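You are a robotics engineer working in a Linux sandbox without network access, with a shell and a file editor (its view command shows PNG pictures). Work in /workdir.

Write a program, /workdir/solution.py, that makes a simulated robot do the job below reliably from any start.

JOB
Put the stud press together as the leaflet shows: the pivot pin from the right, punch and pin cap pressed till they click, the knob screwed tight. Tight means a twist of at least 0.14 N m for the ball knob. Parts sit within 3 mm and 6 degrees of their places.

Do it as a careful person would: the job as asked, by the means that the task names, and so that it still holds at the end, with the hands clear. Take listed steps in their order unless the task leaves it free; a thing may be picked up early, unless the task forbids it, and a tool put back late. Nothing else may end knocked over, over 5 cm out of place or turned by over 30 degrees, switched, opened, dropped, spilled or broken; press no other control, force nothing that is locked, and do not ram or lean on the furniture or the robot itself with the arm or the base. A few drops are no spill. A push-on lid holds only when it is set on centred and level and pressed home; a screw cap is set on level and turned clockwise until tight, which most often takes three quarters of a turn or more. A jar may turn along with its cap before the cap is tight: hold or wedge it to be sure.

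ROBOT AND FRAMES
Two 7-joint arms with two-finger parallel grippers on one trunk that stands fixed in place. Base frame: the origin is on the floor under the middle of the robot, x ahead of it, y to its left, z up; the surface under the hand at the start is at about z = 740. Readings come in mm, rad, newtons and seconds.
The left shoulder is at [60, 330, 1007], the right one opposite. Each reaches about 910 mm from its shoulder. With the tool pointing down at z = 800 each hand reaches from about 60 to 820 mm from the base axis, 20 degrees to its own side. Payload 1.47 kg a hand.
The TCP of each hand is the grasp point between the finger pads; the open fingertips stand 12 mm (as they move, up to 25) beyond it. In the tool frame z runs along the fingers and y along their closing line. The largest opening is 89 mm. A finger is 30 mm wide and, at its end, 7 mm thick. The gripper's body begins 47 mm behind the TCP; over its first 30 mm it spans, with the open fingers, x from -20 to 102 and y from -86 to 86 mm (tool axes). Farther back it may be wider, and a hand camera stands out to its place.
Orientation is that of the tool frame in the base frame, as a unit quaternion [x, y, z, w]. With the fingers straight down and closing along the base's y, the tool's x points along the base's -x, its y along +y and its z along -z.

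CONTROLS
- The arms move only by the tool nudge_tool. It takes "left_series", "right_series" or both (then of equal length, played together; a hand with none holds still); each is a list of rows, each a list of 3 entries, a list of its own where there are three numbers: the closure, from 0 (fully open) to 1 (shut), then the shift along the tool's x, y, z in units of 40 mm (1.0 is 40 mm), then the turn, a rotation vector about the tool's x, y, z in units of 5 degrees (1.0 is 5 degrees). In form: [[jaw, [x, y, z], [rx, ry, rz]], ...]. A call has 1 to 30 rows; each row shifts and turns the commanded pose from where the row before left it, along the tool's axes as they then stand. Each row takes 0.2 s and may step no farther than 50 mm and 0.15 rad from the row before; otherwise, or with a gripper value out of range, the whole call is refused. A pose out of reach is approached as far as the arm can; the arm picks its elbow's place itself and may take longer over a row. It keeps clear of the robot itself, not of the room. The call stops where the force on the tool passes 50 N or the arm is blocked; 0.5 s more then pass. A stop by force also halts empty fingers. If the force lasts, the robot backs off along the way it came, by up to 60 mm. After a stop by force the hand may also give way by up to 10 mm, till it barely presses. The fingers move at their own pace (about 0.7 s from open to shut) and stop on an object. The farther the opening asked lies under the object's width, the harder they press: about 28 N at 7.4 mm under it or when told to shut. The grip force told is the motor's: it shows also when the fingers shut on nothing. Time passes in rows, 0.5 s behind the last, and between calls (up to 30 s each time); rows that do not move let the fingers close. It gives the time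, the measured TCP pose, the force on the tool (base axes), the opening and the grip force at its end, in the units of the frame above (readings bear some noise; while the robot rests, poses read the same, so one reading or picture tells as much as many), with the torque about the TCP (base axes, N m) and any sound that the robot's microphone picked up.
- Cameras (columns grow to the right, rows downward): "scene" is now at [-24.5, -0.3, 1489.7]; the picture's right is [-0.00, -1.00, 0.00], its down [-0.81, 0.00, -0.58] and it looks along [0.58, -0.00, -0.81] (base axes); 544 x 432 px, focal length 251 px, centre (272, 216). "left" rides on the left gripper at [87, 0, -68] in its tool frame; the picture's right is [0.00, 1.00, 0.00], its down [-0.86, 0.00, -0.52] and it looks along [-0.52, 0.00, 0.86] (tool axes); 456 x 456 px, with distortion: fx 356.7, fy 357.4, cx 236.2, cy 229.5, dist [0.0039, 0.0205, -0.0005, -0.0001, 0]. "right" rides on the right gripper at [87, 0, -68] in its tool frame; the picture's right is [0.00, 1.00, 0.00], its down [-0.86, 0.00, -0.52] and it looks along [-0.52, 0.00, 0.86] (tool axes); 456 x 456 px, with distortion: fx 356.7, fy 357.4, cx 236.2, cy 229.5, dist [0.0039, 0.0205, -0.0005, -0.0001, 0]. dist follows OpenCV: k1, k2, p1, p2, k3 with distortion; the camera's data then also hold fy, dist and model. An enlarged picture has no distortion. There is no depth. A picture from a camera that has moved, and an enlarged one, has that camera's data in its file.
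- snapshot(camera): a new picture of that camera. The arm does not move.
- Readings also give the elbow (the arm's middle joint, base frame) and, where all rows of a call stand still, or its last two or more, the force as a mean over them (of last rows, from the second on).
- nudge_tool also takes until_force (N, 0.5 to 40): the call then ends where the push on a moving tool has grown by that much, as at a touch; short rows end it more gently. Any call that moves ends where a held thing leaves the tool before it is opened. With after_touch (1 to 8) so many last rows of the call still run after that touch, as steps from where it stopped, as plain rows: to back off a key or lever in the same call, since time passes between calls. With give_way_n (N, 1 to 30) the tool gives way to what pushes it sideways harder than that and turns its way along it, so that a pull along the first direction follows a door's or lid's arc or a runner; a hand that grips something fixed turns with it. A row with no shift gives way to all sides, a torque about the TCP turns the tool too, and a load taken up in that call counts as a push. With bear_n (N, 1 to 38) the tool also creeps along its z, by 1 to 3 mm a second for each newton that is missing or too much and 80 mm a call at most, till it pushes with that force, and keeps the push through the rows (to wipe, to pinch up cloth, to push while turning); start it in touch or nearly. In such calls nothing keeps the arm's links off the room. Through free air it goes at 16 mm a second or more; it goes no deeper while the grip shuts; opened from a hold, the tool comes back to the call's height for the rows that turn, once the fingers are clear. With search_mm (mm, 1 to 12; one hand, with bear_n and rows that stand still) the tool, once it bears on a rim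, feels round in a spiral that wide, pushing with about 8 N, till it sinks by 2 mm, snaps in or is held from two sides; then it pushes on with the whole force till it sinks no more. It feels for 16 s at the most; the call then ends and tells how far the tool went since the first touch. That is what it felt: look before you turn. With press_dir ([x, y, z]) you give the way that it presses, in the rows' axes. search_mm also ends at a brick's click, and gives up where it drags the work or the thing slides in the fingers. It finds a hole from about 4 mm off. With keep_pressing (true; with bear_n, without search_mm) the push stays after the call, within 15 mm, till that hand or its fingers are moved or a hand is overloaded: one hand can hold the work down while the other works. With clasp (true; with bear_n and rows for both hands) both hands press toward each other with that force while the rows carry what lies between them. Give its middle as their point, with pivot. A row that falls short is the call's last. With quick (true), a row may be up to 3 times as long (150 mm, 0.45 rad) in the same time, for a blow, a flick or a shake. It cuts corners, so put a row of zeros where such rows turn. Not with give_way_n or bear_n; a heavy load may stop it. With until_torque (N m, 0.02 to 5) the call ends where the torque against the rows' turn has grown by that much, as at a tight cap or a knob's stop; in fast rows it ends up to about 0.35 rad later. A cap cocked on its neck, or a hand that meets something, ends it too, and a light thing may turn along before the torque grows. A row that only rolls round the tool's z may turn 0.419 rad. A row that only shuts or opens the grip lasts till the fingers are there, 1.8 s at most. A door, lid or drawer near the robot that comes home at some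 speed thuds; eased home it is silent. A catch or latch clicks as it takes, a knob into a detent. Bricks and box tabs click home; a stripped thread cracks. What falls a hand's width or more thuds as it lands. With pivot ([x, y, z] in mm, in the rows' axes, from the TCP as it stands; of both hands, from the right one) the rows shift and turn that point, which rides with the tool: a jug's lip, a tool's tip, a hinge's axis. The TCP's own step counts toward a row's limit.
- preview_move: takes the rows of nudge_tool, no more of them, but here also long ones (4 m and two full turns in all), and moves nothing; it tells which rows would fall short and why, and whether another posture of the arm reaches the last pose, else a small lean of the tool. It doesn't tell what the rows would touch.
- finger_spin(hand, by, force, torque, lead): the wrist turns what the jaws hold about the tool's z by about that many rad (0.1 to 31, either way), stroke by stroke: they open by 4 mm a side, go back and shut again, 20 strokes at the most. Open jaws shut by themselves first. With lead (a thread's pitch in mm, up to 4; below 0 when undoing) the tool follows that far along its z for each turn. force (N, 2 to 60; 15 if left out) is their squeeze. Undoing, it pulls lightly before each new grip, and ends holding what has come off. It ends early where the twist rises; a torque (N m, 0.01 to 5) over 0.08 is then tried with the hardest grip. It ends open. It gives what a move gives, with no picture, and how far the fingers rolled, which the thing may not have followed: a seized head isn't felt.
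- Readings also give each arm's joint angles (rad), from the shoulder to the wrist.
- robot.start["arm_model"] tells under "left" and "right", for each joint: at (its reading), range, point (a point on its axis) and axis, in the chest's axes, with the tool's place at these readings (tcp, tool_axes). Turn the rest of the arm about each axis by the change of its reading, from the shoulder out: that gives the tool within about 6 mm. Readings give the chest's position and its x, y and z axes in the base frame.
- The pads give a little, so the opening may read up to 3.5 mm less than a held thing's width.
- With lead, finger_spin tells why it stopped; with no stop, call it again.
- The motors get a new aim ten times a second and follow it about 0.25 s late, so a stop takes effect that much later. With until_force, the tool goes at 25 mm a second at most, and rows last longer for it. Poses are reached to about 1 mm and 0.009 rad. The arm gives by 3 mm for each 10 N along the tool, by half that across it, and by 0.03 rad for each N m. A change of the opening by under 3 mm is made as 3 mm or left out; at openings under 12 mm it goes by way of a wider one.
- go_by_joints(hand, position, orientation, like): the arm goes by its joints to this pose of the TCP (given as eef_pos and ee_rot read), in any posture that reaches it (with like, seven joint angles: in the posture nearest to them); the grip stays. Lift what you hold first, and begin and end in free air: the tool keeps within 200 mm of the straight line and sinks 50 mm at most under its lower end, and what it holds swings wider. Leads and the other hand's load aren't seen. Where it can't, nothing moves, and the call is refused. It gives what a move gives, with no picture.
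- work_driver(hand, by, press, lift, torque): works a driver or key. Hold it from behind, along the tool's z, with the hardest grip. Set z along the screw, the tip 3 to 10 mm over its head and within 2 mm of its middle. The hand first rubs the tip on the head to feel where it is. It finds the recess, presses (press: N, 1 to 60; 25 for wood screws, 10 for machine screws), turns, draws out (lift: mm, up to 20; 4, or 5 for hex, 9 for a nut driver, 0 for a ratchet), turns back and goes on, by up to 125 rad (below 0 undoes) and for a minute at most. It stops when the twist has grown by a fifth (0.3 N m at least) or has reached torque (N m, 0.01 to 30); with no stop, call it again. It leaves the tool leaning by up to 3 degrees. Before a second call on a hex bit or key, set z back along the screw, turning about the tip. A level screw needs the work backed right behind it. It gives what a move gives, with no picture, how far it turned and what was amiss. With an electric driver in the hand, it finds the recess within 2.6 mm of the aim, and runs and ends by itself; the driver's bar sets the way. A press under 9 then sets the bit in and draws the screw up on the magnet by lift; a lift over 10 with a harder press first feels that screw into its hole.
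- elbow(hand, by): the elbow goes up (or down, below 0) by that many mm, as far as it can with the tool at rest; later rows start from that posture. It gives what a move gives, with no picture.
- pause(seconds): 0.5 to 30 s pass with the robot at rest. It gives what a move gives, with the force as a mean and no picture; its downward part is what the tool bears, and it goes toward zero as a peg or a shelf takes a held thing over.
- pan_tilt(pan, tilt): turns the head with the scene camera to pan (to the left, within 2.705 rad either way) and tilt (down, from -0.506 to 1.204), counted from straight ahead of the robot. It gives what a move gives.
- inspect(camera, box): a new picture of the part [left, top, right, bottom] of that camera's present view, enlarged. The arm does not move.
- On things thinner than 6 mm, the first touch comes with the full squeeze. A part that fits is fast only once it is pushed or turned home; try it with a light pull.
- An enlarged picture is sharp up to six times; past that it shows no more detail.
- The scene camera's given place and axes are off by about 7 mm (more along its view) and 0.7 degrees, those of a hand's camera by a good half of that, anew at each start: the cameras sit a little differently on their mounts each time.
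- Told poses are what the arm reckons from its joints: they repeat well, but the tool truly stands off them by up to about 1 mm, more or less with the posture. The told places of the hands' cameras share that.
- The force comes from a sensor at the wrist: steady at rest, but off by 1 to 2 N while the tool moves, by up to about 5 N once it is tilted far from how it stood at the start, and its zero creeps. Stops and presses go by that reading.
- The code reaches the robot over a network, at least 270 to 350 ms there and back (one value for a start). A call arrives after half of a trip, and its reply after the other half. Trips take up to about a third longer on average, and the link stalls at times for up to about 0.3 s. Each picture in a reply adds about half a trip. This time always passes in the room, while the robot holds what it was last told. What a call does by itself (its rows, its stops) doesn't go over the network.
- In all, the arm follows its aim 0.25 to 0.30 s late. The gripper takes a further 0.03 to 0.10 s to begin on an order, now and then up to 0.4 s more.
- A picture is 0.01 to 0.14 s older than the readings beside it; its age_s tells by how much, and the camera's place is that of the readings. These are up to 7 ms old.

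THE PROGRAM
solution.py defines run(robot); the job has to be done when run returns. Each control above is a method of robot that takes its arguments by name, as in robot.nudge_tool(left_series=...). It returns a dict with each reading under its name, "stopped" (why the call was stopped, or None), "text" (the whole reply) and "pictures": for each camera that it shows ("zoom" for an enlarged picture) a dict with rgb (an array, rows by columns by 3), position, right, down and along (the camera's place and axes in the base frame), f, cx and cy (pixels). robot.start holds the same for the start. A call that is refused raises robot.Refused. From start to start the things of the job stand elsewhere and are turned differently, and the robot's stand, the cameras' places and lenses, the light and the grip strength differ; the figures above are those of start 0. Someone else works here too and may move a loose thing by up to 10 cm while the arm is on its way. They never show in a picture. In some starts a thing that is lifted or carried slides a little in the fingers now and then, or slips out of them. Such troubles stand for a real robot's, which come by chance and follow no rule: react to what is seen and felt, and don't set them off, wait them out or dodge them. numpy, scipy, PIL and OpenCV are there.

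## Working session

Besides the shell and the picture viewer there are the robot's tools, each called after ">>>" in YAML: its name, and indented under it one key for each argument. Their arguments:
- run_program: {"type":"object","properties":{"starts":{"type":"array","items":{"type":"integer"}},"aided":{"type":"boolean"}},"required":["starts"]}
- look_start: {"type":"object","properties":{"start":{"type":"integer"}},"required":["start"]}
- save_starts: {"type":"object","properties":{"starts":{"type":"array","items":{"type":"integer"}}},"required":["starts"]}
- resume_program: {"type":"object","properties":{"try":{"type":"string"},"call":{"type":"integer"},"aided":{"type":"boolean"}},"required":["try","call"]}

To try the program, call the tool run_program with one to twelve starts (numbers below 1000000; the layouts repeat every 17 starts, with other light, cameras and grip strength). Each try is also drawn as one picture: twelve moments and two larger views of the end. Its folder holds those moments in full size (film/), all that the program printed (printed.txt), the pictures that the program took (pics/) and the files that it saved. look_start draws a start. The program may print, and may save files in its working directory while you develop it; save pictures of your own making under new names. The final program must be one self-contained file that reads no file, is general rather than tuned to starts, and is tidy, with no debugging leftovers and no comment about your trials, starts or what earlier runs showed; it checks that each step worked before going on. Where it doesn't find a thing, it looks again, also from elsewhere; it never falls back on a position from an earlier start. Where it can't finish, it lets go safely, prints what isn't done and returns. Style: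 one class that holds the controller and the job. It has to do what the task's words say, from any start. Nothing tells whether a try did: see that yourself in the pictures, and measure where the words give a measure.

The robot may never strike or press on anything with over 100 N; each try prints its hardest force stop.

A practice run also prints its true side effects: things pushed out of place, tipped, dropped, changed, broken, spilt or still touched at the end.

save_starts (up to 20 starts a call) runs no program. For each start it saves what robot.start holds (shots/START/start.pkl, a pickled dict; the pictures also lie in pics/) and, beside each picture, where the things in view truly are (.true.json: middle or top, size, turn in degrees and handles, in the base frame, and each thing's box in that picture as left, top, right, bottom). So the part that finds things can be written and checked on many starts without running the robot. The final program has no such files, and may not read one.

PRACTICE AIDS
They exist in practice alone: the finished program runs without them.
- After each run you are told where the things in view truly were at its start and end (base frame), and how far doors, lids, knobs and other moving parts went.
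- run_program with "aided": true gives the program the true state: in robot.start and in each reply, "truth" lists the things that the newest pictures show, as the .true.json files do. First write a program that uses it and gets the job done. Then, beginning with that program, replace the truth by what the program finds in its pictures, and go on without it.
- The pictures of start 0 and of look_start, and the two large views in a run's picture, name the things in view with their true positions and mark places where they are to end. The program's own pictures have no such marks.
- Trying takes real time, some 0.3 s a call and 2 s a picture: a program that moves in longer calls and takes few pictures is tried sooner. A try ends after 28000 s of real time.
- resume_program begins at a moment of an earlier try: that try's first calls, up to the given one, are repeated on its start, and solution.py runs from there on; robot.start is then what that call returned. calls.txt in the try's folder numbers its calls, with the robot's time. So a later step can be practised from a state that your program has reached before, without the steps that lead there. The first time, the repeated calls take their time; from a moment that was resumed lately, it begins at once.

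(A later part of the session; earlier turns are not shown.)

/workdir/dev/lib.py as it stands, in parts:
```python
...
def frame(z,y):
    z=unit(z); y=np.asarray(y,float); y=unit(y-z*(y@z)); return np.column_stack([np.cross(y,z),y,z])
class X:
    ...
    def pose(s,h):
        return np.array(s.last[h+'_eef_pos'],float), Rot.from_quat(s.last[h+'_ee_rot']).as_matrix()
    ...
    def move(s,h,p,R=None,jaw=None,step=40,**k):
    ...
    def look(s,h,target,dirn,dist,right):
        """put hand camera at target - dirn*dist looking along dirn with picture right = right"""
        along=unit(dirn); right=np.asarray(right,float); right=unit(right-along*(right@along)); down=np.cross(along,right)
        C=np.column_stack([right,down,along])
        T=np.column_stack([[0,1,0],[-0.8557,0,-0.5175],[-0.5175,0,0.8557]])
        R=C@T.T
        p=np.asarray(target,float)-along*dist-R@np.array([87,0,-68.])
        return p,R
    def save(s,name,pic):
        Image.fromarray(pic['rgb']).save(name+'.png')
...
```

>>> run_program:
  starts: [2]
  aided: true

```text
start 2: the program ran to its end; ended at 12 s after 9 calls; force stops 0; side effects: none; picture: runs/003_start2/film.png
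truly, at the start (base frame, mm): cup die middle [400.0, -185.0, 791.0], turned -90.0 degrees; return spring middle [352.0, 231.0, 762.0], turned -166.0 degrees; press ram middle [461.0, 131.0, 797.0], turned -64.0 degrees; press lever middle [500.0, -122.0, 765.0], turned -85.0 degrees; pivot pin middle [510.0, -185.0, 777.0], turned 90.0 degrees; stud punch middle [455.0, -185.0, 792.0], turned -90.0 degrees; pin cap middle [401.0, 187.0, 756.0], turned -108.0 degrees; ball knob middle [304.0, 104.0, 768.0], turned 15.0 degrees; press frame middle [430.0, 10.0, 857.0], turned -90.0 degrees; folded teal t-shirt middle [435.0, 386.0, 770.0], turned -89.0 degrees; stud press leaflet middle [700.0, 260.0, 873.0], turned -85.0 degrees; press board middle [425.0, 10.0, 765.0], turned -90.0 degrees; folded teal t-shirt middle [441.0, 391.0, 750.0], turned -91.0 degrees; yellow t-shirt middle [360.0, -377.0, 766.0], its own corners (two of the hem, then the upper outer ends) [[416.0, -332.0, 760.0], [413.0, -364.0, 745.0], [357.0, -349.0, 745.0], [414.0, -481.0, 745.0]], the middle of its top edge [326.0, -393.0, 748.0], 23% lying open; shirt tray middle [470.0, -385.0, 760.0], turned -90.0 degrees
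truly, at the end (base frame, mm): cup die middle [400.0, -185.0, 791.0], turned -90.0 degrees; return spring middle [352.0, 231.0, 762.0], turned -166.0 degrees; press ram middle [461.0, 131.0, 797.0], turned -64.0 degrees; press lever middle [500.0, -122.0, 765.0], turned -85.0 degrees; pivot pin middle [510.0, -185.0, 777.0], turned 90.0 degrees; stud punch middle [455.0, -185.0, 792.0], turned -90.0 degrees; ball knob middle [304.0, 104.0, 768.0], turned 15.0 degrees; folded teal t-shirt middle [435.0, 386.0, 770.0], turned -89.0 degrees; stud press leaflet middle [700.0, 260.0, 873.0], turned -85.0 degrees; press frame middle [430.0, 10.0, 857.0], turned -90.0 degrees; yellow t-shirt middle [360.0, -377.0, 766.0], its own corners (two of the hem, then the upper outer ends) [[416.0, -332.0, 760.0], [413.0, -364.0, 745.0], [357.0, -349.0, 745.0], [414.0, -481.0, 745.0]], the middle of its top edge [326.0, -393.0, 748.0], 23% lying open; press board middle [425.0, 10.0, 765.0], turned -90.0 degrees; shirt tray middle [470.0, -385.0, 760.0], turned -90.0 degrees; address label middle [533.0, -635.0, 815.0], turned -90.0 degrees; red t-shirt middle [585.0, -378.0, 767.0], its own corners (two of the hem, then the upper outer ends) [[674.0, -358.0, 746.0], [604.0, -299.0, 759.0], [530.0, -290.0, 755.0], [620.0, -479.0, 745.0]], the middle of its top edge [478.0, -345.0, 758.0], 24% lying open; brown mailer left inner wall middle [365.0, -681.0, 741.0], turned to 0.0 degrees (shut 90.0, open 0.0)
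truly, parts that move: brown mailer left inner wall turns from 90 (shut) to 0 (open) degrees: 0 at the start, 0 to 0 on the way, 0 at the end
left err [-0.3  0.5  0.1] 0.34 [0.756, -1.021, -0.565, 2.241, -0.487, 1.808, -2.834]
right err [-0.1  0.4  0.4] 0.11 [0.864, -1.079, -0.588, 2.232, -0.536, 1.859, -2.756]
[434.87581506 260.         961.67266201] [[-0.0801854   0.          0.99679438]
 [ 0.         -1.          0.        ]
 [ 0.99679438  0.          0.0801854 ]]
time: 8.7
left_eef_pos: [434.8, 260.7, 961.9]
left_ee_rot: [0.679, -0.001, 0.734, 0.0]
left_ft_force: [-0.5, -2.9, 0.4]
left_ft_torque: [-0.02, 0.06, 0.42]
left_grip_width: 88.9
left_gripper_force: 0.1
left_joint angles: [2.731, 0.735, -2.012, 3.093, -2.494, 0.946, -2.847]
left_elbow: [-86.1, 215.0, 1239.2]
right_eef_pos: [300.5, -419.3, 1100.6]
right_ee_rot: [-0.002, 1.0, 0.001, 0.002]
right_ft_force: [-0.1, 0.1, -0.1]
right_ft_torque: [-0.01, -0.01, 0.0]
right_grip_width: 88.9
right_gripper_force: 0.0
right_joint angles: [0.866, -1.077, -0.588, 2.231, -0.534, 1.859, -2.754]
right_elbow: [-71.2, -529.1, 1184.9]
chest position: [-0.2, -0.1, 1007.1]
chest axes: [[1.0, 0.0, 0.0], [0.0, 1.0, 0.0], [0.0, 0.0, 1.0]]
head pan, tilt: [0.152, 1.025]
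```

```bash
cd /workdir; ls runs/003_start2/pics; python3 -c "
from PIL import Image
import glob
fs=sorted(glob.glob('runs/003_start2/pics/*zoom*.png'))
print([Image.open(f).size for f in fs])
ims=[Image.open(f) for f in fs]
w,h=ims[0].size
W=Image.new('RGB',(w*2,h*2))
for i,m in enumerate(ims): W.paste(m,((i%2)*w,(i//2)*h))
W.save('m1.png')
"
```

```text
000_left.json
000_left.png
000_right.json
000_right.png
000_scene.json
000_scene.png
005_left.json
005_left.png
006_zoom.json
006_zoom.png
007_zoom.json
007_zoom.png
008_zoom.json
008_zoom.png
010_zoom.json
010_zoom.png
011_scene.json
011_scene.png
[(456, 456), (456, 456), (456, 456), (456, 456)]
```

View /workdir/m1.png

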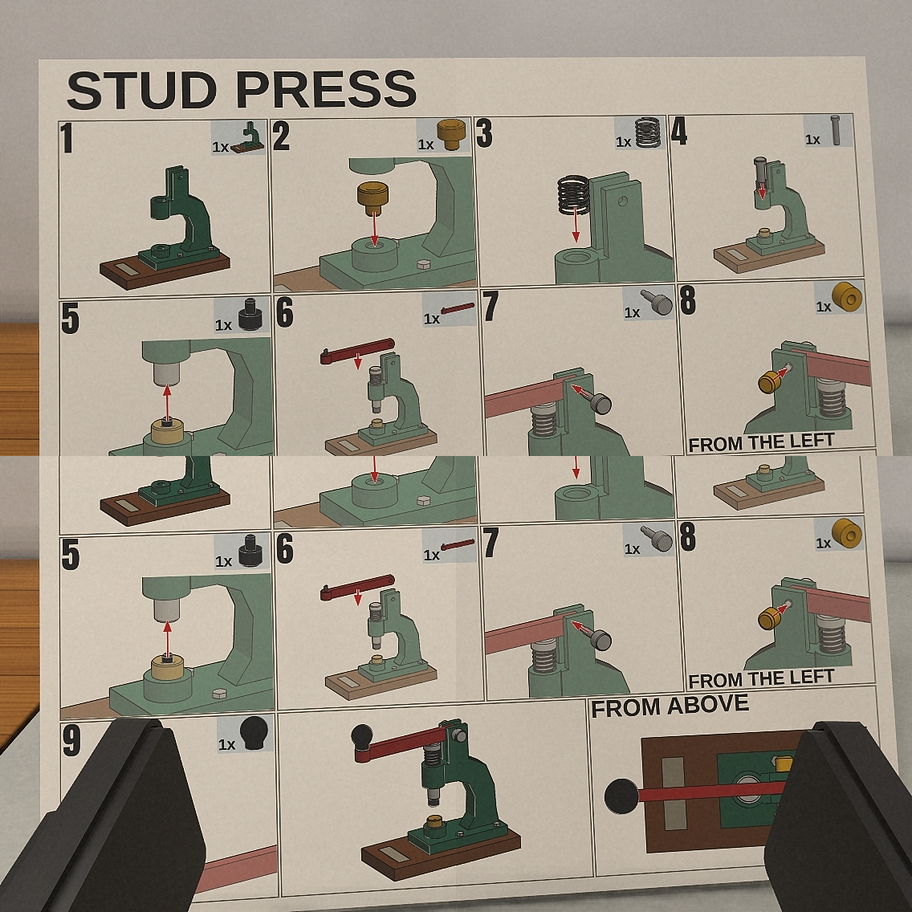

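```bash
cd /workdir
cat > dev/e1.py <<'E'
def run(robot):
    x=X(robot)
    x.move('left',[300,420,1100])
    x.move('right',[300,-420,1100])
    p,R=x.look('left',[700,260,850],[1,0,-0.5],380,[0,-1,0])
    r=robot.go_by_joints(hand='left',position=p.tolist(),orientation=Rot.from_matrix(R).as_quat().tolist())
    robot.snapshot(camera='left')
    for j in range(3):
        for i in range(4):
            l=25+i*102; t=88+j*95
            robot.inspect(camera='left',box=[l,t,l+112,t+112])
E
cat dev/lib.py dev/e1.py > solution.py
cat > dev/mont.py <<'E'
import sys,glob
from PIL import Image, ImageDraw
def mont(fs,out,cols=3,scale=1.0):
    ims=[Image.open(f).convert('RGB') for f in fs]
    ims=[m.resize((int(m.width*scale),int(m.height*scale))) for m in ims]
    w=max(m.width for m in ims);h=max(m.height for m in ims)
    rows=(len(ims)+cols-1)//cols
    W=Image.new('RGB',(w*cols,h*rows))
    for i,m in enumerate(ims):
        ImageDraw.Draw(m).text((3,3),fs[i].split('/')[-1][:-4],fill=(255,255,0))
        W.paste(m,((i%cols)*w,(i//cols)*h))
    W.save(out)
if __name__=='__main__':
    mont(sys.argv[4:],sys.argv[1],int(sys.argv[2]),float(sys.argv[3]))
E
```

```text
(no output)
```

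>>> run_program:
  starts: [2]

```text
start 2: the program ran to its end; ended at 15 s after 16 calls; force stops 0; side effects: none; picture: runs/004_start2/film.png
truly, at the start (base frame, mm): cup die middle [400.0, -185.0, 791.0], turned -90.0 degrees; return spring middle [352.0, 231.0, 762.0], turned -166.0 degrees; press ram middle [461.0, 131.0, 797.0], turned -64.0 degrees; press lever middle [500.0, -122.0, 765.0], turned -85.0 degrees; pivot pin middle [510.0, -185.0, 777.0], turned 90.0 degrees; stud punch middle [455.0, -185.0, 792.0], turned -90.0 degrees; pin cap middle [401.0, 187.0, 756.0], turned -108.0 degrees; ball knob middle [304.0, 104.0, 768.0], turned 15.0 degrees; press frame middle [430.0, 10.0, 857.0], turned -90.0 degrees; folded teal t-shirt middle [435.0, 386.0, 770.0], turned -89.0 degrees; stud press leaflet middle [700.0, 260.0, 873.0], turned -85.0 degrees; press board middle [425.0, 10.0, 765.0], turned -90.0 degrees; folded teal t-shirt middle [441.0, 391.0, 750.0], turned -91.0 degrees; yellow t-shirt middle [360.0, -377.0, 766.0], its own corners (two of the hem, then the upper outer ends) [[416.0, -332.0, 760.0], [413.0, -364.0, 745.0], [357.0, -349.0, 745.0], [414.0, -481.0, 745.0]], the middle of its top edge [326.0, -393.0, 748.0], 23% lying open; shirt tray middle [470.0, -385.0, 760.0], turned -90.0 degrees
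truly, at the end (base frame, mm): cup die middle [400.0, -185.0, 791.0], turned -90.0 degrees; return spring middle [352.0, 231.0, 762.0], turned -166.0 degrees; press ram middle [461.0, 131.0, 797.0], turned -64.0 degrees; press lever middle [500.0, -122.0, 765.0], turned -85.0 degrees; pivot pin middle [510.0, -185.0, 777.0], turned 90.0 degrees; stud punch middle [455.0, -185.0, 792.0], turned -90.0 degrees; ball knob middle [304.0, 104.0, 768.0], turned 15.0 degrees; folded teal t-shirt middle [435.0, 386.0, 770.0], turned -89.0 degrees; stud press leaflet middle [700.0, 260.0, 873.0], turned -85.0 degrees; press frame middle [430.0, 10.0, 857.0], turned -90.0 degrees; press board middle [425.0, 10.0, 765.0], turned -90.0 degrees; yellow t-shirt middle [360.0, -377.0, 766.0], its own corners (two of the hem, then the upper outer ends) [[416.0, -332.0, 760.0], [413.0, -364.0, 745.0], [357.0, -349.0, 745.0], [414.0, -481.0, 745.0]], the middle of its top edge [326.0, -393.0, 748.0], 23% lying open; shirt tray middle [470.0, -385.0, 760.0], turned -90.0 degrees; address label middle [533.0, -635.0, 815.0], turned -90.0 degrees; red t-shirt middle [585.0, -378.0, 767.0], its own corners (two of the hem, then the upper outer ends) [[674.0, -358.0, 746.0], [604.0, -299.0, 759.0], [530.0, -290.0, 755.0], [620.0, -479.0, 745.0]], the middle of its top edge [478.0, -345.0, 758.0], 24% lying open; brown mailer left inner wall middle [365.0, -681.0, 741.0], turned to 0.0 degrees (shut 90.0, open 0.0)
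truly, parts that move: brown mailer left inner wall turns from 90 (shut) to 0 (open) degrees: 0 at the start, 0 to 0 on the way, 0 at the end
left err [-0.3  0.5  0.1] 0.34 [0.756, -1.021, -0.565, 2.241, -0.487, 1.808, -2.834]
right err [-0.1  0.4  0.4] 0.11 [0.864, -1.079, -0.588, 2.232, -0.536, 1.859, -2.756]
```

```bash
cd /workdir; python3 dev/mont.py m1.png 4 1 runs/004_start2/pics/*zoom*.png
```

```text
(no output)
```

View /workdir/m1.png

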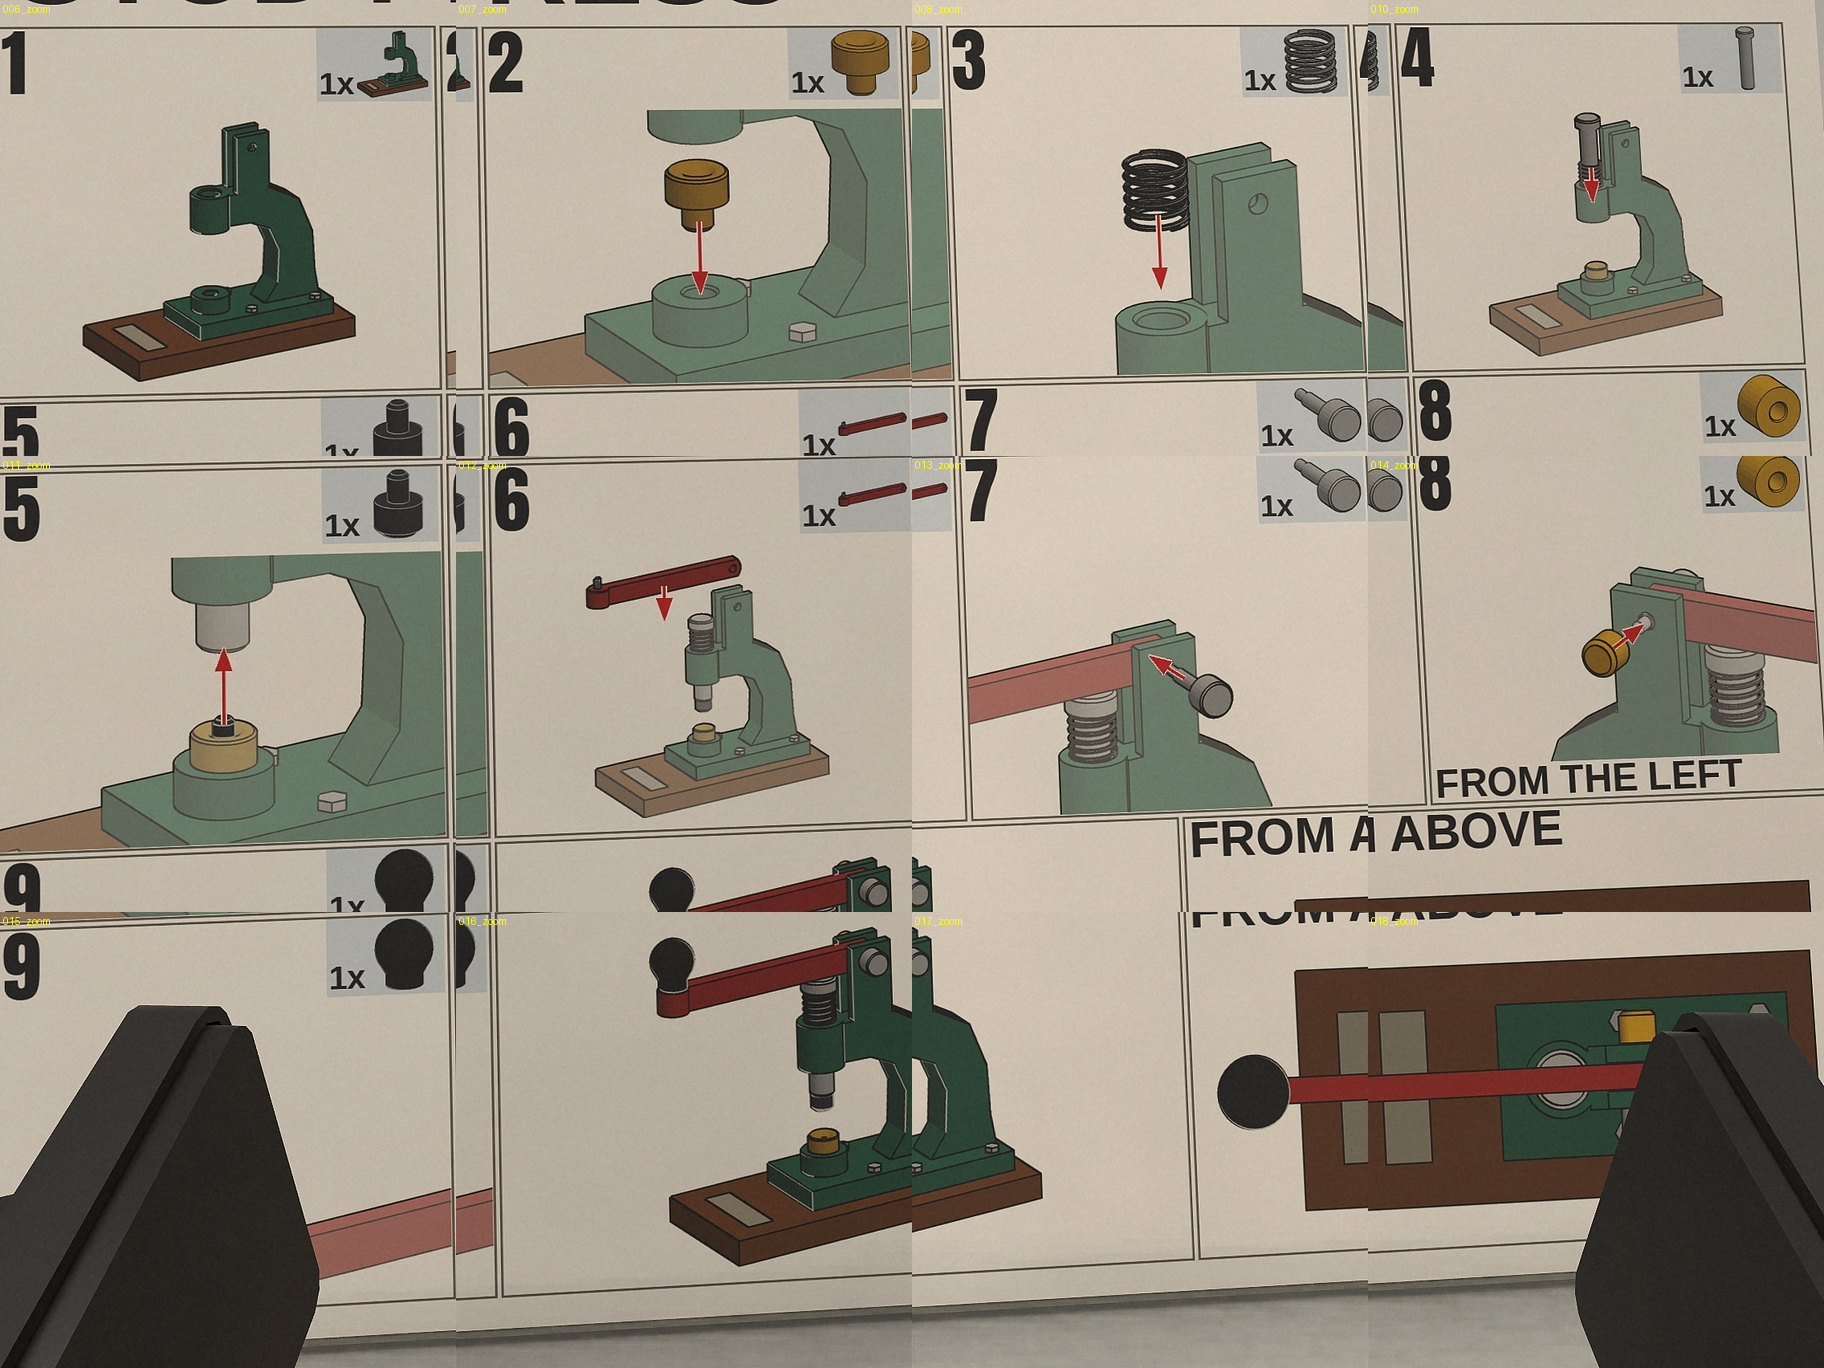

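```bash
cd /workdir; cat >> dev/lib.py <<'E'
    def goj(s,h,p,R,like=None):
        k={} if like is None else {'like':list(like)}
        try:
            s.last=s.r.go_by_joints(hand=h,position=np.asarray(p,float).tolist(),orientation=Rot.from_matrix(R).as_quat().tolist(),**k)
        except s.r.Refused as e:
            print('refused',e); return False
        print(h,'goj err',np.round(s.pose(h)[0]-p,1),s.last[h+'_joint angles'],s.last['stopped'])
        return True
    def shot(s,h,box=None):
        r=s.r.snapshot(camera=h) if box is None else s.r.inspect(camera=h,box=list(box))
        s.last=r if h+'_eef_pos' in r else s.last
        return r
    def tiles(s,h,n=2,box=(0,0,456,456)):
        w=(box[2]-box[0])/n
        for j in range(n):
            for i in range(n):
                s.shot(h,[box[0]+i*w,box[1]+j*w,box[0]+(i+1)*w,box[1]+(j+1)*w])
E
cat > dev/e1.py <<'E'
def run(robot):
    x=X(robot)
    x.move('left',[300,350,1100])
    # start 10: frame centre 480,10
    F=np.array([520,10,870.])
    x.move('right',[400,-250,1150])
    # from the right, tool about 31 deg above horizontal would be needed for a level camera; use camera-on-side
    p,R=x.look('right',F,[0,1,-0.35],300,[1,0,0])
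    print(p,R)
    if x.goj('right',p,R):
        r=x.shot('right'); print(r['text'])
        x.tiles('right',2,(60,40,400,380))
    p,R=x.look('right',F,[1,0.0,-0.6],300,[0,-1,0])
    x.goj('right',[350,-200,1100],frame([0,0,-1],[0,1,0]))
    if x.goj('right',p,R):
        x.shot('right')
        x.tiles('right',2,(60,40,400,380))
    x.goj('right',[350,-200,1100],frame([0,0,-1],[0,1,0]))
    p,R=x.look('right',[510,10,900],[0,0,-1],260,[0,1,0])
    if x.goj('right',p,R):
        x.shot('right')
        x.shot('right',[130,120,340,330])
E
cat dev/lib.py dev/e1.py > solution.py
```

```text
(no output)
```

>>> run_program:
  starts: [10]
  aided: true

```text
start 10: the program ran to its end; ended at 29 s after 17 calls; force stops 0; side effects: none; picture: runs/005_start10/film.png
truly, at the start (base frame, mm): cup die middle [450.0, -185.0, 791.0], turned -90.0 degrees; return spring middle [502.0, 187.0, 762.0], turned 178.0 degrees; press ram middle [385.0, 115.0, 797.0], turned 103.0 degrees; press lever middle [476.0, -105.0, 765.0], turned -90.0 degrees; pivot pin middle [560.0, -185.0, 777.0], turned 90.0 degrees; stud punch middle [505.0, -185.0, 792.0], turned -90.0 degrees; pin cap middle [458.0, 190.0, 756.0], turned -12.0 degrees; ball knob middle [468.0, 122.0, 768.0], turned 131.0 degrees; press frame middle [480.0, 10.0, 857.0], turned -90.0 degrees; press board middle [475.0, 10.0, 765.0], turned -90.0 degrees; folded teal t-shirt middle [485.0, 386.0, 770.0], turned -89.0 degrees; yellow t-shirt middle [410.0, -377.0, 766.0], its own corners (two of the hem, then the upper outer ends) [[466.0, -332.0, 760.0], [463.0, -364.0, 745.0], [407.0, -349.0, 745.0], [464.0, -481.0, 745.0]], the middle of its top edge [376.0, -393.0, 748.0],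 23% lying open; folded teal t-shirt middle [491.0, 391.0, 750.0], turned -91.0 degrees
truly, at the end (base frame, mm): cup die middle [450.0, -185.0, 791.0], turned -90.0 degrees; return spring middle [502.0, 187.0, 762.0], turned 178.0 degrees; press ram middle [385.0, 115.0, 797.0], turned 103.0 degrees; press lever middle [476.0, -105.0, 765.0], turned -90.0 degrees; pivot pin middle [560.0, -185.0, 777.0], turned 90.0 degrees; stud punch middle [505.0, -185.0, 792.0], turned -90.0 degrees; pin cap middle [458.0, 190.0, 756.0], turned -12.0 degrees; ball knob middle [468.0, 122.0, 768.0], turned 131.0 degrees; folded teal t-shirt middle [485.0, 386.0, 770.0], turned -89.0 degrees; yellow t-shirt middle [410.0, -377.0, 766.0], its own corners (two of the hem, then the upper outer ends) [[466.0, -332.0, 760.0], [463.0, -364.0, 745.0], [407.0, -349.0, 745.0], [464.0, -481.0, 745.0]], the middle of its top edge [376.0, -393.0, 748.0], 23% lying open; folded teal t-shirt middle [491.0, 391.0, 750.0], turned -91.0 degrees; press frame middle [480.0, 10.0, 857.0], turned -90.0 degrees; press board middle [475.0, 10.0, 765.0], turned -90.0 degrees; shirt tray middle [520.0, -385.0, 760.0], turned -90.0 degrees
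left err [ 0.3  0.1 -0.1] 0.16 [0.841, -0.979, -0.473, 2.283, -0.396, 1.766, -2.66]
right err [ 0.6 -0.6 -0.1] 0.0 [1.082, -0.51, -0.59, 1.888, -0.274, 1.682, -2.62]
[ 520.        -188.7099948  897.9576178] [[ 0.          1.          0.        ]
 [-0.20576584  0.          0.97861594]
 [ 0.97861594  0.          0.20576584]]
right goj err [-0.1  0.1  0.2] [-0.511, 0.735, 0.279, 2.007, 1.309, 1.717, -2.683] None
taken
right goj err [0.2 0.3 0.1] [0.864, -0.567, -0.311, 2.147, -0.166, 1.543, -2.538] None
right goj err [-0.2  0.4 -0.1] [-0.216, -1.26, 1.665, 2.63, -0.834, 0.45, 2.386] None
right goj err [-0.1  0.2  0.2] [0.876, -0.572, -0.318, 2.149, -0.171, 1.543, -2.531] None
refused it found no way there; nothing moved
```

```bash
cd /workdir; ls runs/005_start10/pics/*.png; python3 dev/mont.py m1.png 2 1.6 $(ls runs/005_start10/pics/*zoom*.png | head -4);  python3 dev/mont.py m2.png 2 1.3 $(ls runs/005_start10/pics/*zoom*.png | tail -4)
```

```text
runs/005_start10/pics/000_left.png
runs/005_start10/pics/000_right.png
runs/005_start10/pics/000_scene.png
runs/005_start10/pics/005_right.png
runs/005_start10/pics/006_zoom.png
runs/005_start10/pics/007_zoom.png
runs/005_start10/pics/008_zoom.png
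runs/005_start10/pics/009_zoom.png
runs/005_start10/pics/014_right.png
runs/005_start10/pics/015_zoom.png
runs/005_start10/pics/016_zoom.png
runs/005_start10/pics/017_zoom.png
runs/005_start10/pics/018_zoom.png
```

View /workdir/m1.png

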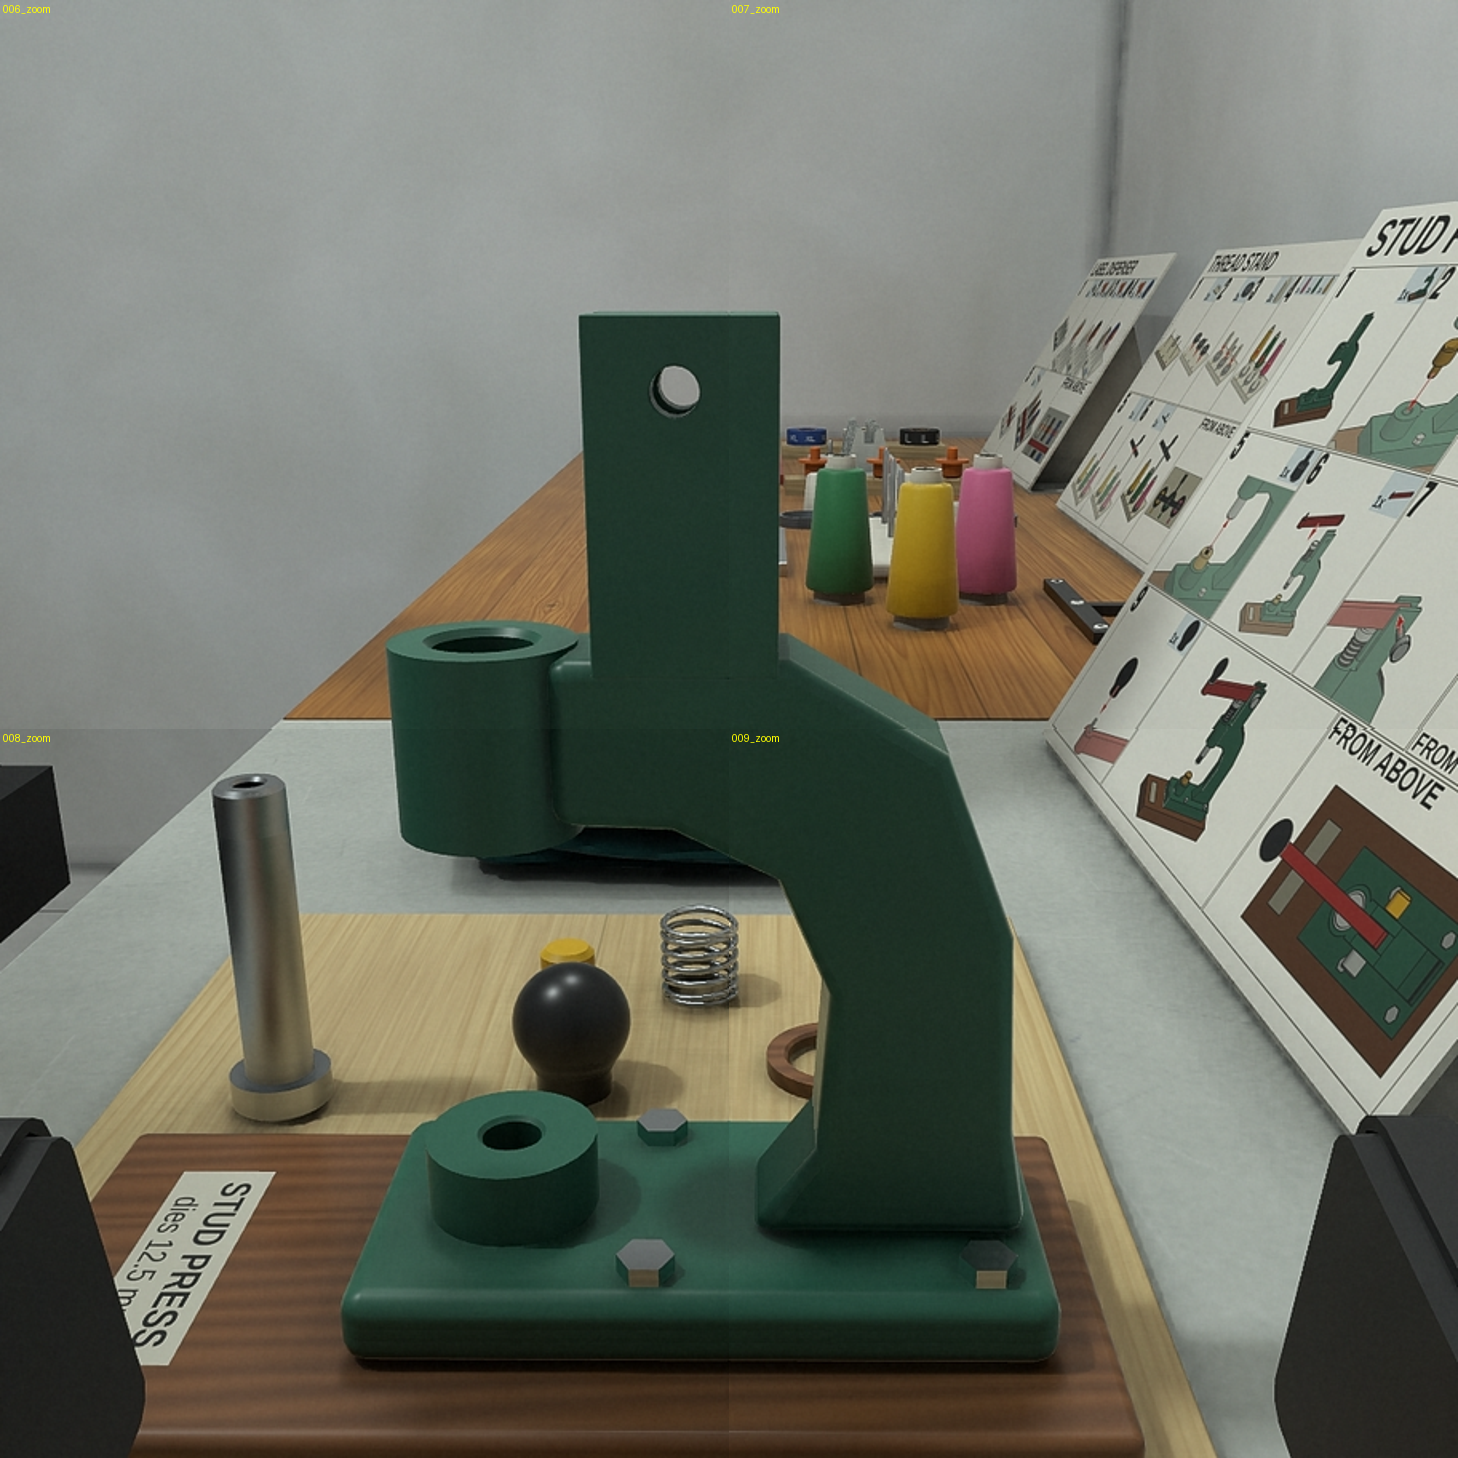

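View /workdir/m2.png

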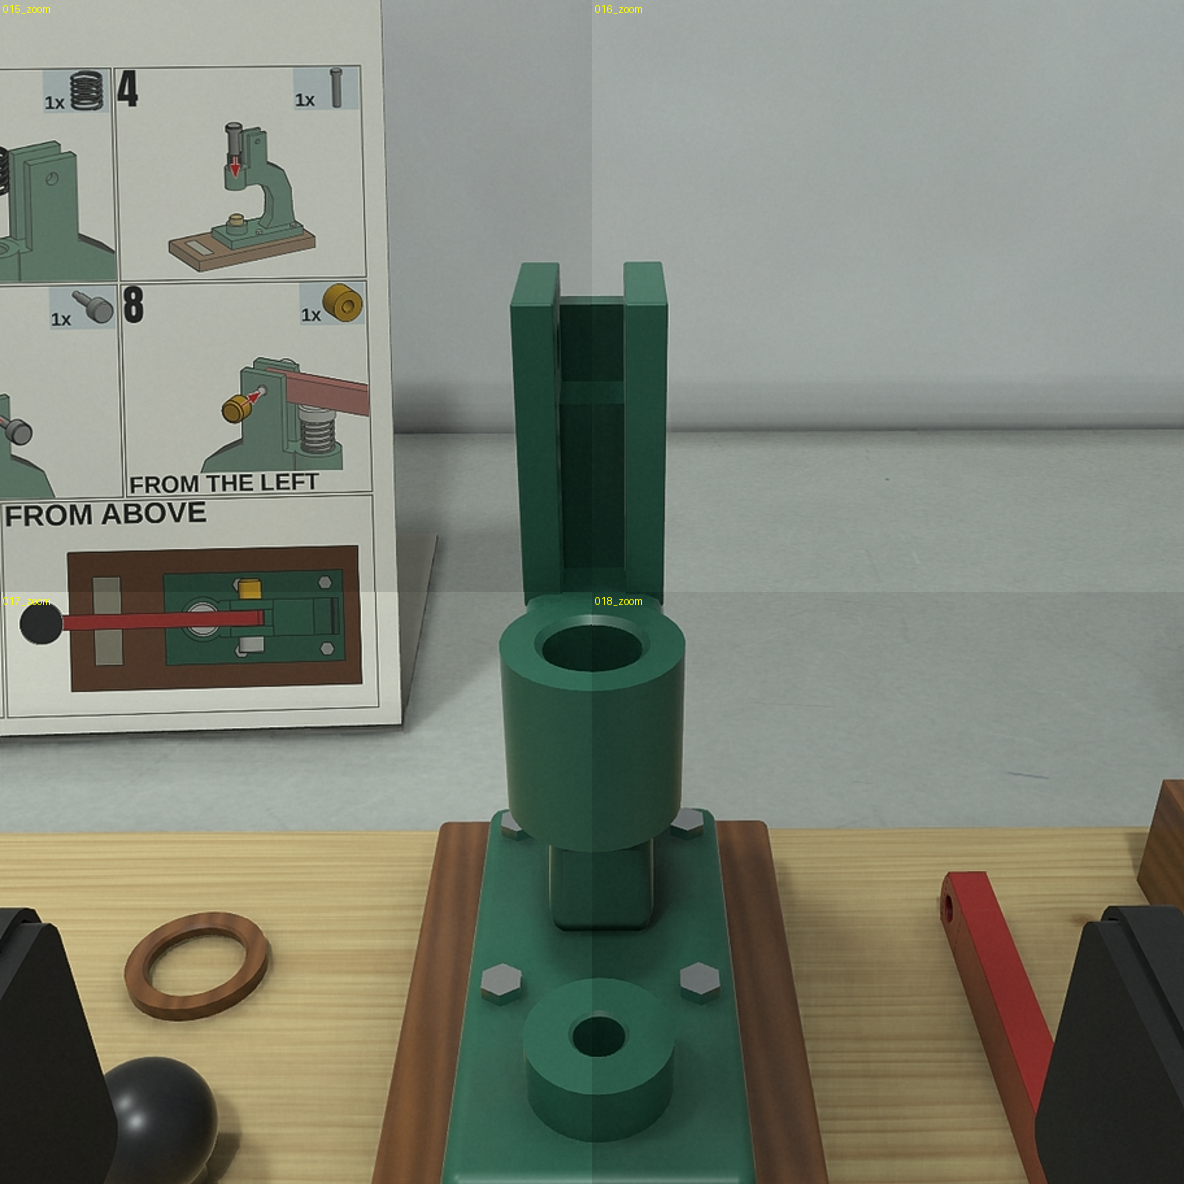

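```bash
cd /workdir; cat runs/005_start10/pics/006_zoom.json; echo; cat runs/005_start10/pics/005_right.json; ls runs/005_start10/pics | head -30; cat > dev/e1.py <<'E'
def run(robot):
    x=X(robot)
    D=frame([0,0,-1],[0,1,0])
    x.move('left',[300,350,1100])
    # holder from the front/above (tool down)
    x.move('right',[500,-185,900],D)
    x.shot('right'); x.shot('right',[140,130,340,330])
    x.move('right',[460,-105,860],D)
    x.shot('right'); 
    x.move('right',[460,-105,1060],D)
    x.move('right',[500,10,1030],D)
    x.shot('right'); x.shot('right',[140,130,340,330])
    x.move('right',[570,10,1030],D)
    x.shot('right',[160,130,310,280]); x.shot('right',[160,30,310,180])
    x.move('right',[400,-250,1100],D)
    # holder from the right
    p,R=x.look('right',[505,-185,785],[0,1,-0.9],240,[1,0,0])
    print(p,R)
    if x.goj('right',p,R):
        x.shot('right')
        x.tiles('right',2,(100,80,380,360))
    x.goj('right',[350,-300,1100],D)
    # left side parts
    p,R=x.look('left',[460,150,770],[0,-1,-0.9],240,[-1,0,0])
    print(p,R)
    if x.goj('left',p,R):
        x.shot('left')
        x.tiles('left',2,(70,40,400,370))
E
cat dev/lib.py dev/e1.py > solution.py
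```

```text
{"position": [520.7, -272.1, 969.1], "right": [1.0, 0.0022, 0.002], "down": [0.0025, -0.3306, -0.9437], "along": [-0.0013, 0.9437, -0.3306], "f": 958.7, "cx": 472.4, "cy": 507.2, "age_s": 0.042}
{"position": [520.8, -272.3, 969.0], "right": [1.0, 0.0016, 0.0018], "down": [0.0021, -0.3301, -0.9439], "along": [-0.0008, 0.9439, -0.3301], "f": 356.7, "cx": 236.2, "cy": 229.5, "fy": 357.4, "dist": [0.0039, 0.0205, -0.0005, -0.0001, 0], "model": "radial", "age_s": 0.017}000_left.json
000_left.png
000_right.json
000_right.png
000_scene.json
000_scene.png
005_right.json
005_right.png
006_zoom.json
006_zoom.png
007_zoom.json
007_zoom.png
008_zoom.json
008_zoom.png
009_zoom.json
009_zoom.png
014_right.json
014_right.png
015_zoom.json
015_zoom.png
016_zoom.json
016_zoom.png
017_zoom.json
017_zoom.png
018_zoom.json
018_zoom.png
```

>>> run_program:
  starts: [10]
  aided: true

```text
start 10: the program ran to its end; ended at 33 s after 27 calls; force stops 0; side effects: none; picture: runs/006_start10/film.png
truly, at the start (base frame, mm): cup die middle [450.0, -185.0, 791.0], turned -90.0 degrees; return spring middle [502.0, 187.0, 762.0], turned 178.0 degrees; press ram middle [385.0, 115.0, 797.0], turned 103.0 degrees; press lever middle [476.0, -105.0, 765.0], turned -90.0 degrees; pivot pin middle [560.0, -185.0, 777.0], turned 90.0 degrees; stud punch middle [505.0, -185.0, 792.0], turned -90.0 degrees; pin cap middle [458.0, 190.0, 756.0], turned -12.0 degrees; ball knob middle [468.0, 122.0, 768.0], turned 131.0 degrees; press frame middle [480.0, 10.0, 857.0], turned -90.0 degrees; press board middle [475.0, 10.0, 765.0], turned -90.0 degrees; folded teal t-shirt middle [485.0, 386.0, 770.0], turned -89.0 degrees; yellow t-shirt middle [410.0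, -377.0, 766.0], its own corners (two of the hem, then the upper outer ends) [[466.0, -332.0, 760.0], [463.0, -364.0, 745.0], [407.0, -349.0, 745.0], [464.0, -481.0, 745.0]], the middle of its top edge [376.0, -393.0, 748.0], 23% lying open; folded teal t-shirt middle [491.0, 391.0, 750.0], turned -91.0 degrees
truly, at the end (base frame, mm): cup die middle [450.0, -185.0, 791.0], turned -90.0 degrees; return spring middle [502.0, 187.0, 762.0], turned 178.0 degrees; press ram middle [385.0, 115.0, 797.0], turned 103.0 degrees; press lever middle [476.0, -105.0, 765.0], turned -90.0 degrees; pivot pin middle [560.0, -185.0, 777.0], turned 90.0 degrees; stud punch middle [505.0, -185.0, 792.0], turned -90.0 degrees; pin cap middle [458.0, 190.0, 756.0], turned -12.0 degrees; ball knob middle [468.0, 122.0, 768.0], turned 131.0 degrees; folded teal t-shirt middle [485.0, 386.0, 770.0], turned -89.0 degrees; folded teal t-shirt middle [491.0, 391.0, 750.0], turned -91.0 degrees; press frame middle [480.0, 10.0, 857.0], turned -90.0 degrees; press board middle [475.0, 10.0, 765.0], turned -90.0 degrees; stud press leaflet middle [776.0, 308.0, 873.0], turned -87.0 degrees; yellow t-shirt middle [410.0, -377.0, 766.0], its own corners (two of the hem, then the upper outer ends) [[466.0, -332.0, 760.0], [463.0, -364.0, 745.0], [407.0, -349.0, 745.0], [464.0, -481.0, 745.0]], the middle of its top edge [376.0, -393.0, 748.0], 23% lying open; shirt tray middle [520.0, -385.0, 760.0], turned -90.0 degrees; red t-shirt middle [635.0, -378.0, 767.0], its own corners (two of the hem, then the upper outer ends) [[724.0, -358.0, 746.0], [654.0, -299.0, 759.0], [580.0, -290.0, 755.0], [670.0, -479.0, 745.0]], the middle of its top edge [528.0, -345.0, 758.0], 24% lying open
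left err [ 0.7  0.3 -0.1] 0.16 [0.841, -0.979, -0.473, 2.281, -0.398, 1.765, -2.662]
right err [ 0.6 -1.3 -0.2] 0.11 [1.086, 0.082, -0.782, 2.175, 0.073, 0.909, -2.88]
right err [-1.3  0.6 -0.4] 0.2 [1.168, 0.14, -0.661, 2.241, 0.117, 0.794, -2.71]
right err [0.3 0.6 0.3] 0.11 [1.143, -0.086, -0.602, 1.852, -0.051, 1.36, -2.588]
right err [ 0.7 -0.5  0.5] 0.16 [1.1, 0.309, -0.538, 1.511, 0.162, 1.367, -2.592]
right err [-0.5  1.  -0.8] 0.43 [0.946, 0.564, -0.557, 1.166, 0.29, 1.489, -2.709]
right err [-1.5  0.  -0.1] 0.38 [0.99, -0.543, -0.546, 2.075, -0.278, 1.538, -2.623]
[ 505.         -312.93594454  847.32893807] [[ 0.          1.          0.        ]
 [ 0.1877784   0.          0.98222605]
 [ 0.98222605  0.         -0.1877784 ]]
right goj err [ 0.1 -0.2 -0. ] [-1.044, 0.756, 0.641, 1.988, 0.777, 1.37, -2.484] None
right goj err [-0.4  0.  -0.5] [0.819, -0.73, -0.454, 2.201, -0.297, 1.614, -2.681] None
[460.         277.93594454 832.32893807] [[ 0.         -1.          0.        ]
 [-0.1877784   0.         -0.98222605]
 [ 0.98222605  0.         -0.1877784 ]]
left goj err [ 0.4 -0.5  0.3] [-1.108, 0.702, 0.703, 2.194, 0.81, 1.265, -2.578] None
```

```bash
cd /workdir; ls runs/006_start10/pics/*.png | xargs -n1 basename | tr '\n' ' '; python3 dev/mont.py m1.png 4 1 $(ls runs/006_start10/pics/*.png | grep -v /000_ | head -17 | grep -v -e 02._right -e 03._left | head -16)
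```

```text
000_left.png 000_right.png 000_scene.png 004_right.png 005_zoom.png 007_right.png 011_right.png 012_zoom.png 014_zoom.png 015_zoom.png 019_right.png 020_zoom.png 021_zoom.png 022_zoom.png 024_zoom.png 028_left.png 029_zoom.png 030_zoom.png 031_zoom.png 032_zoom.png 
```

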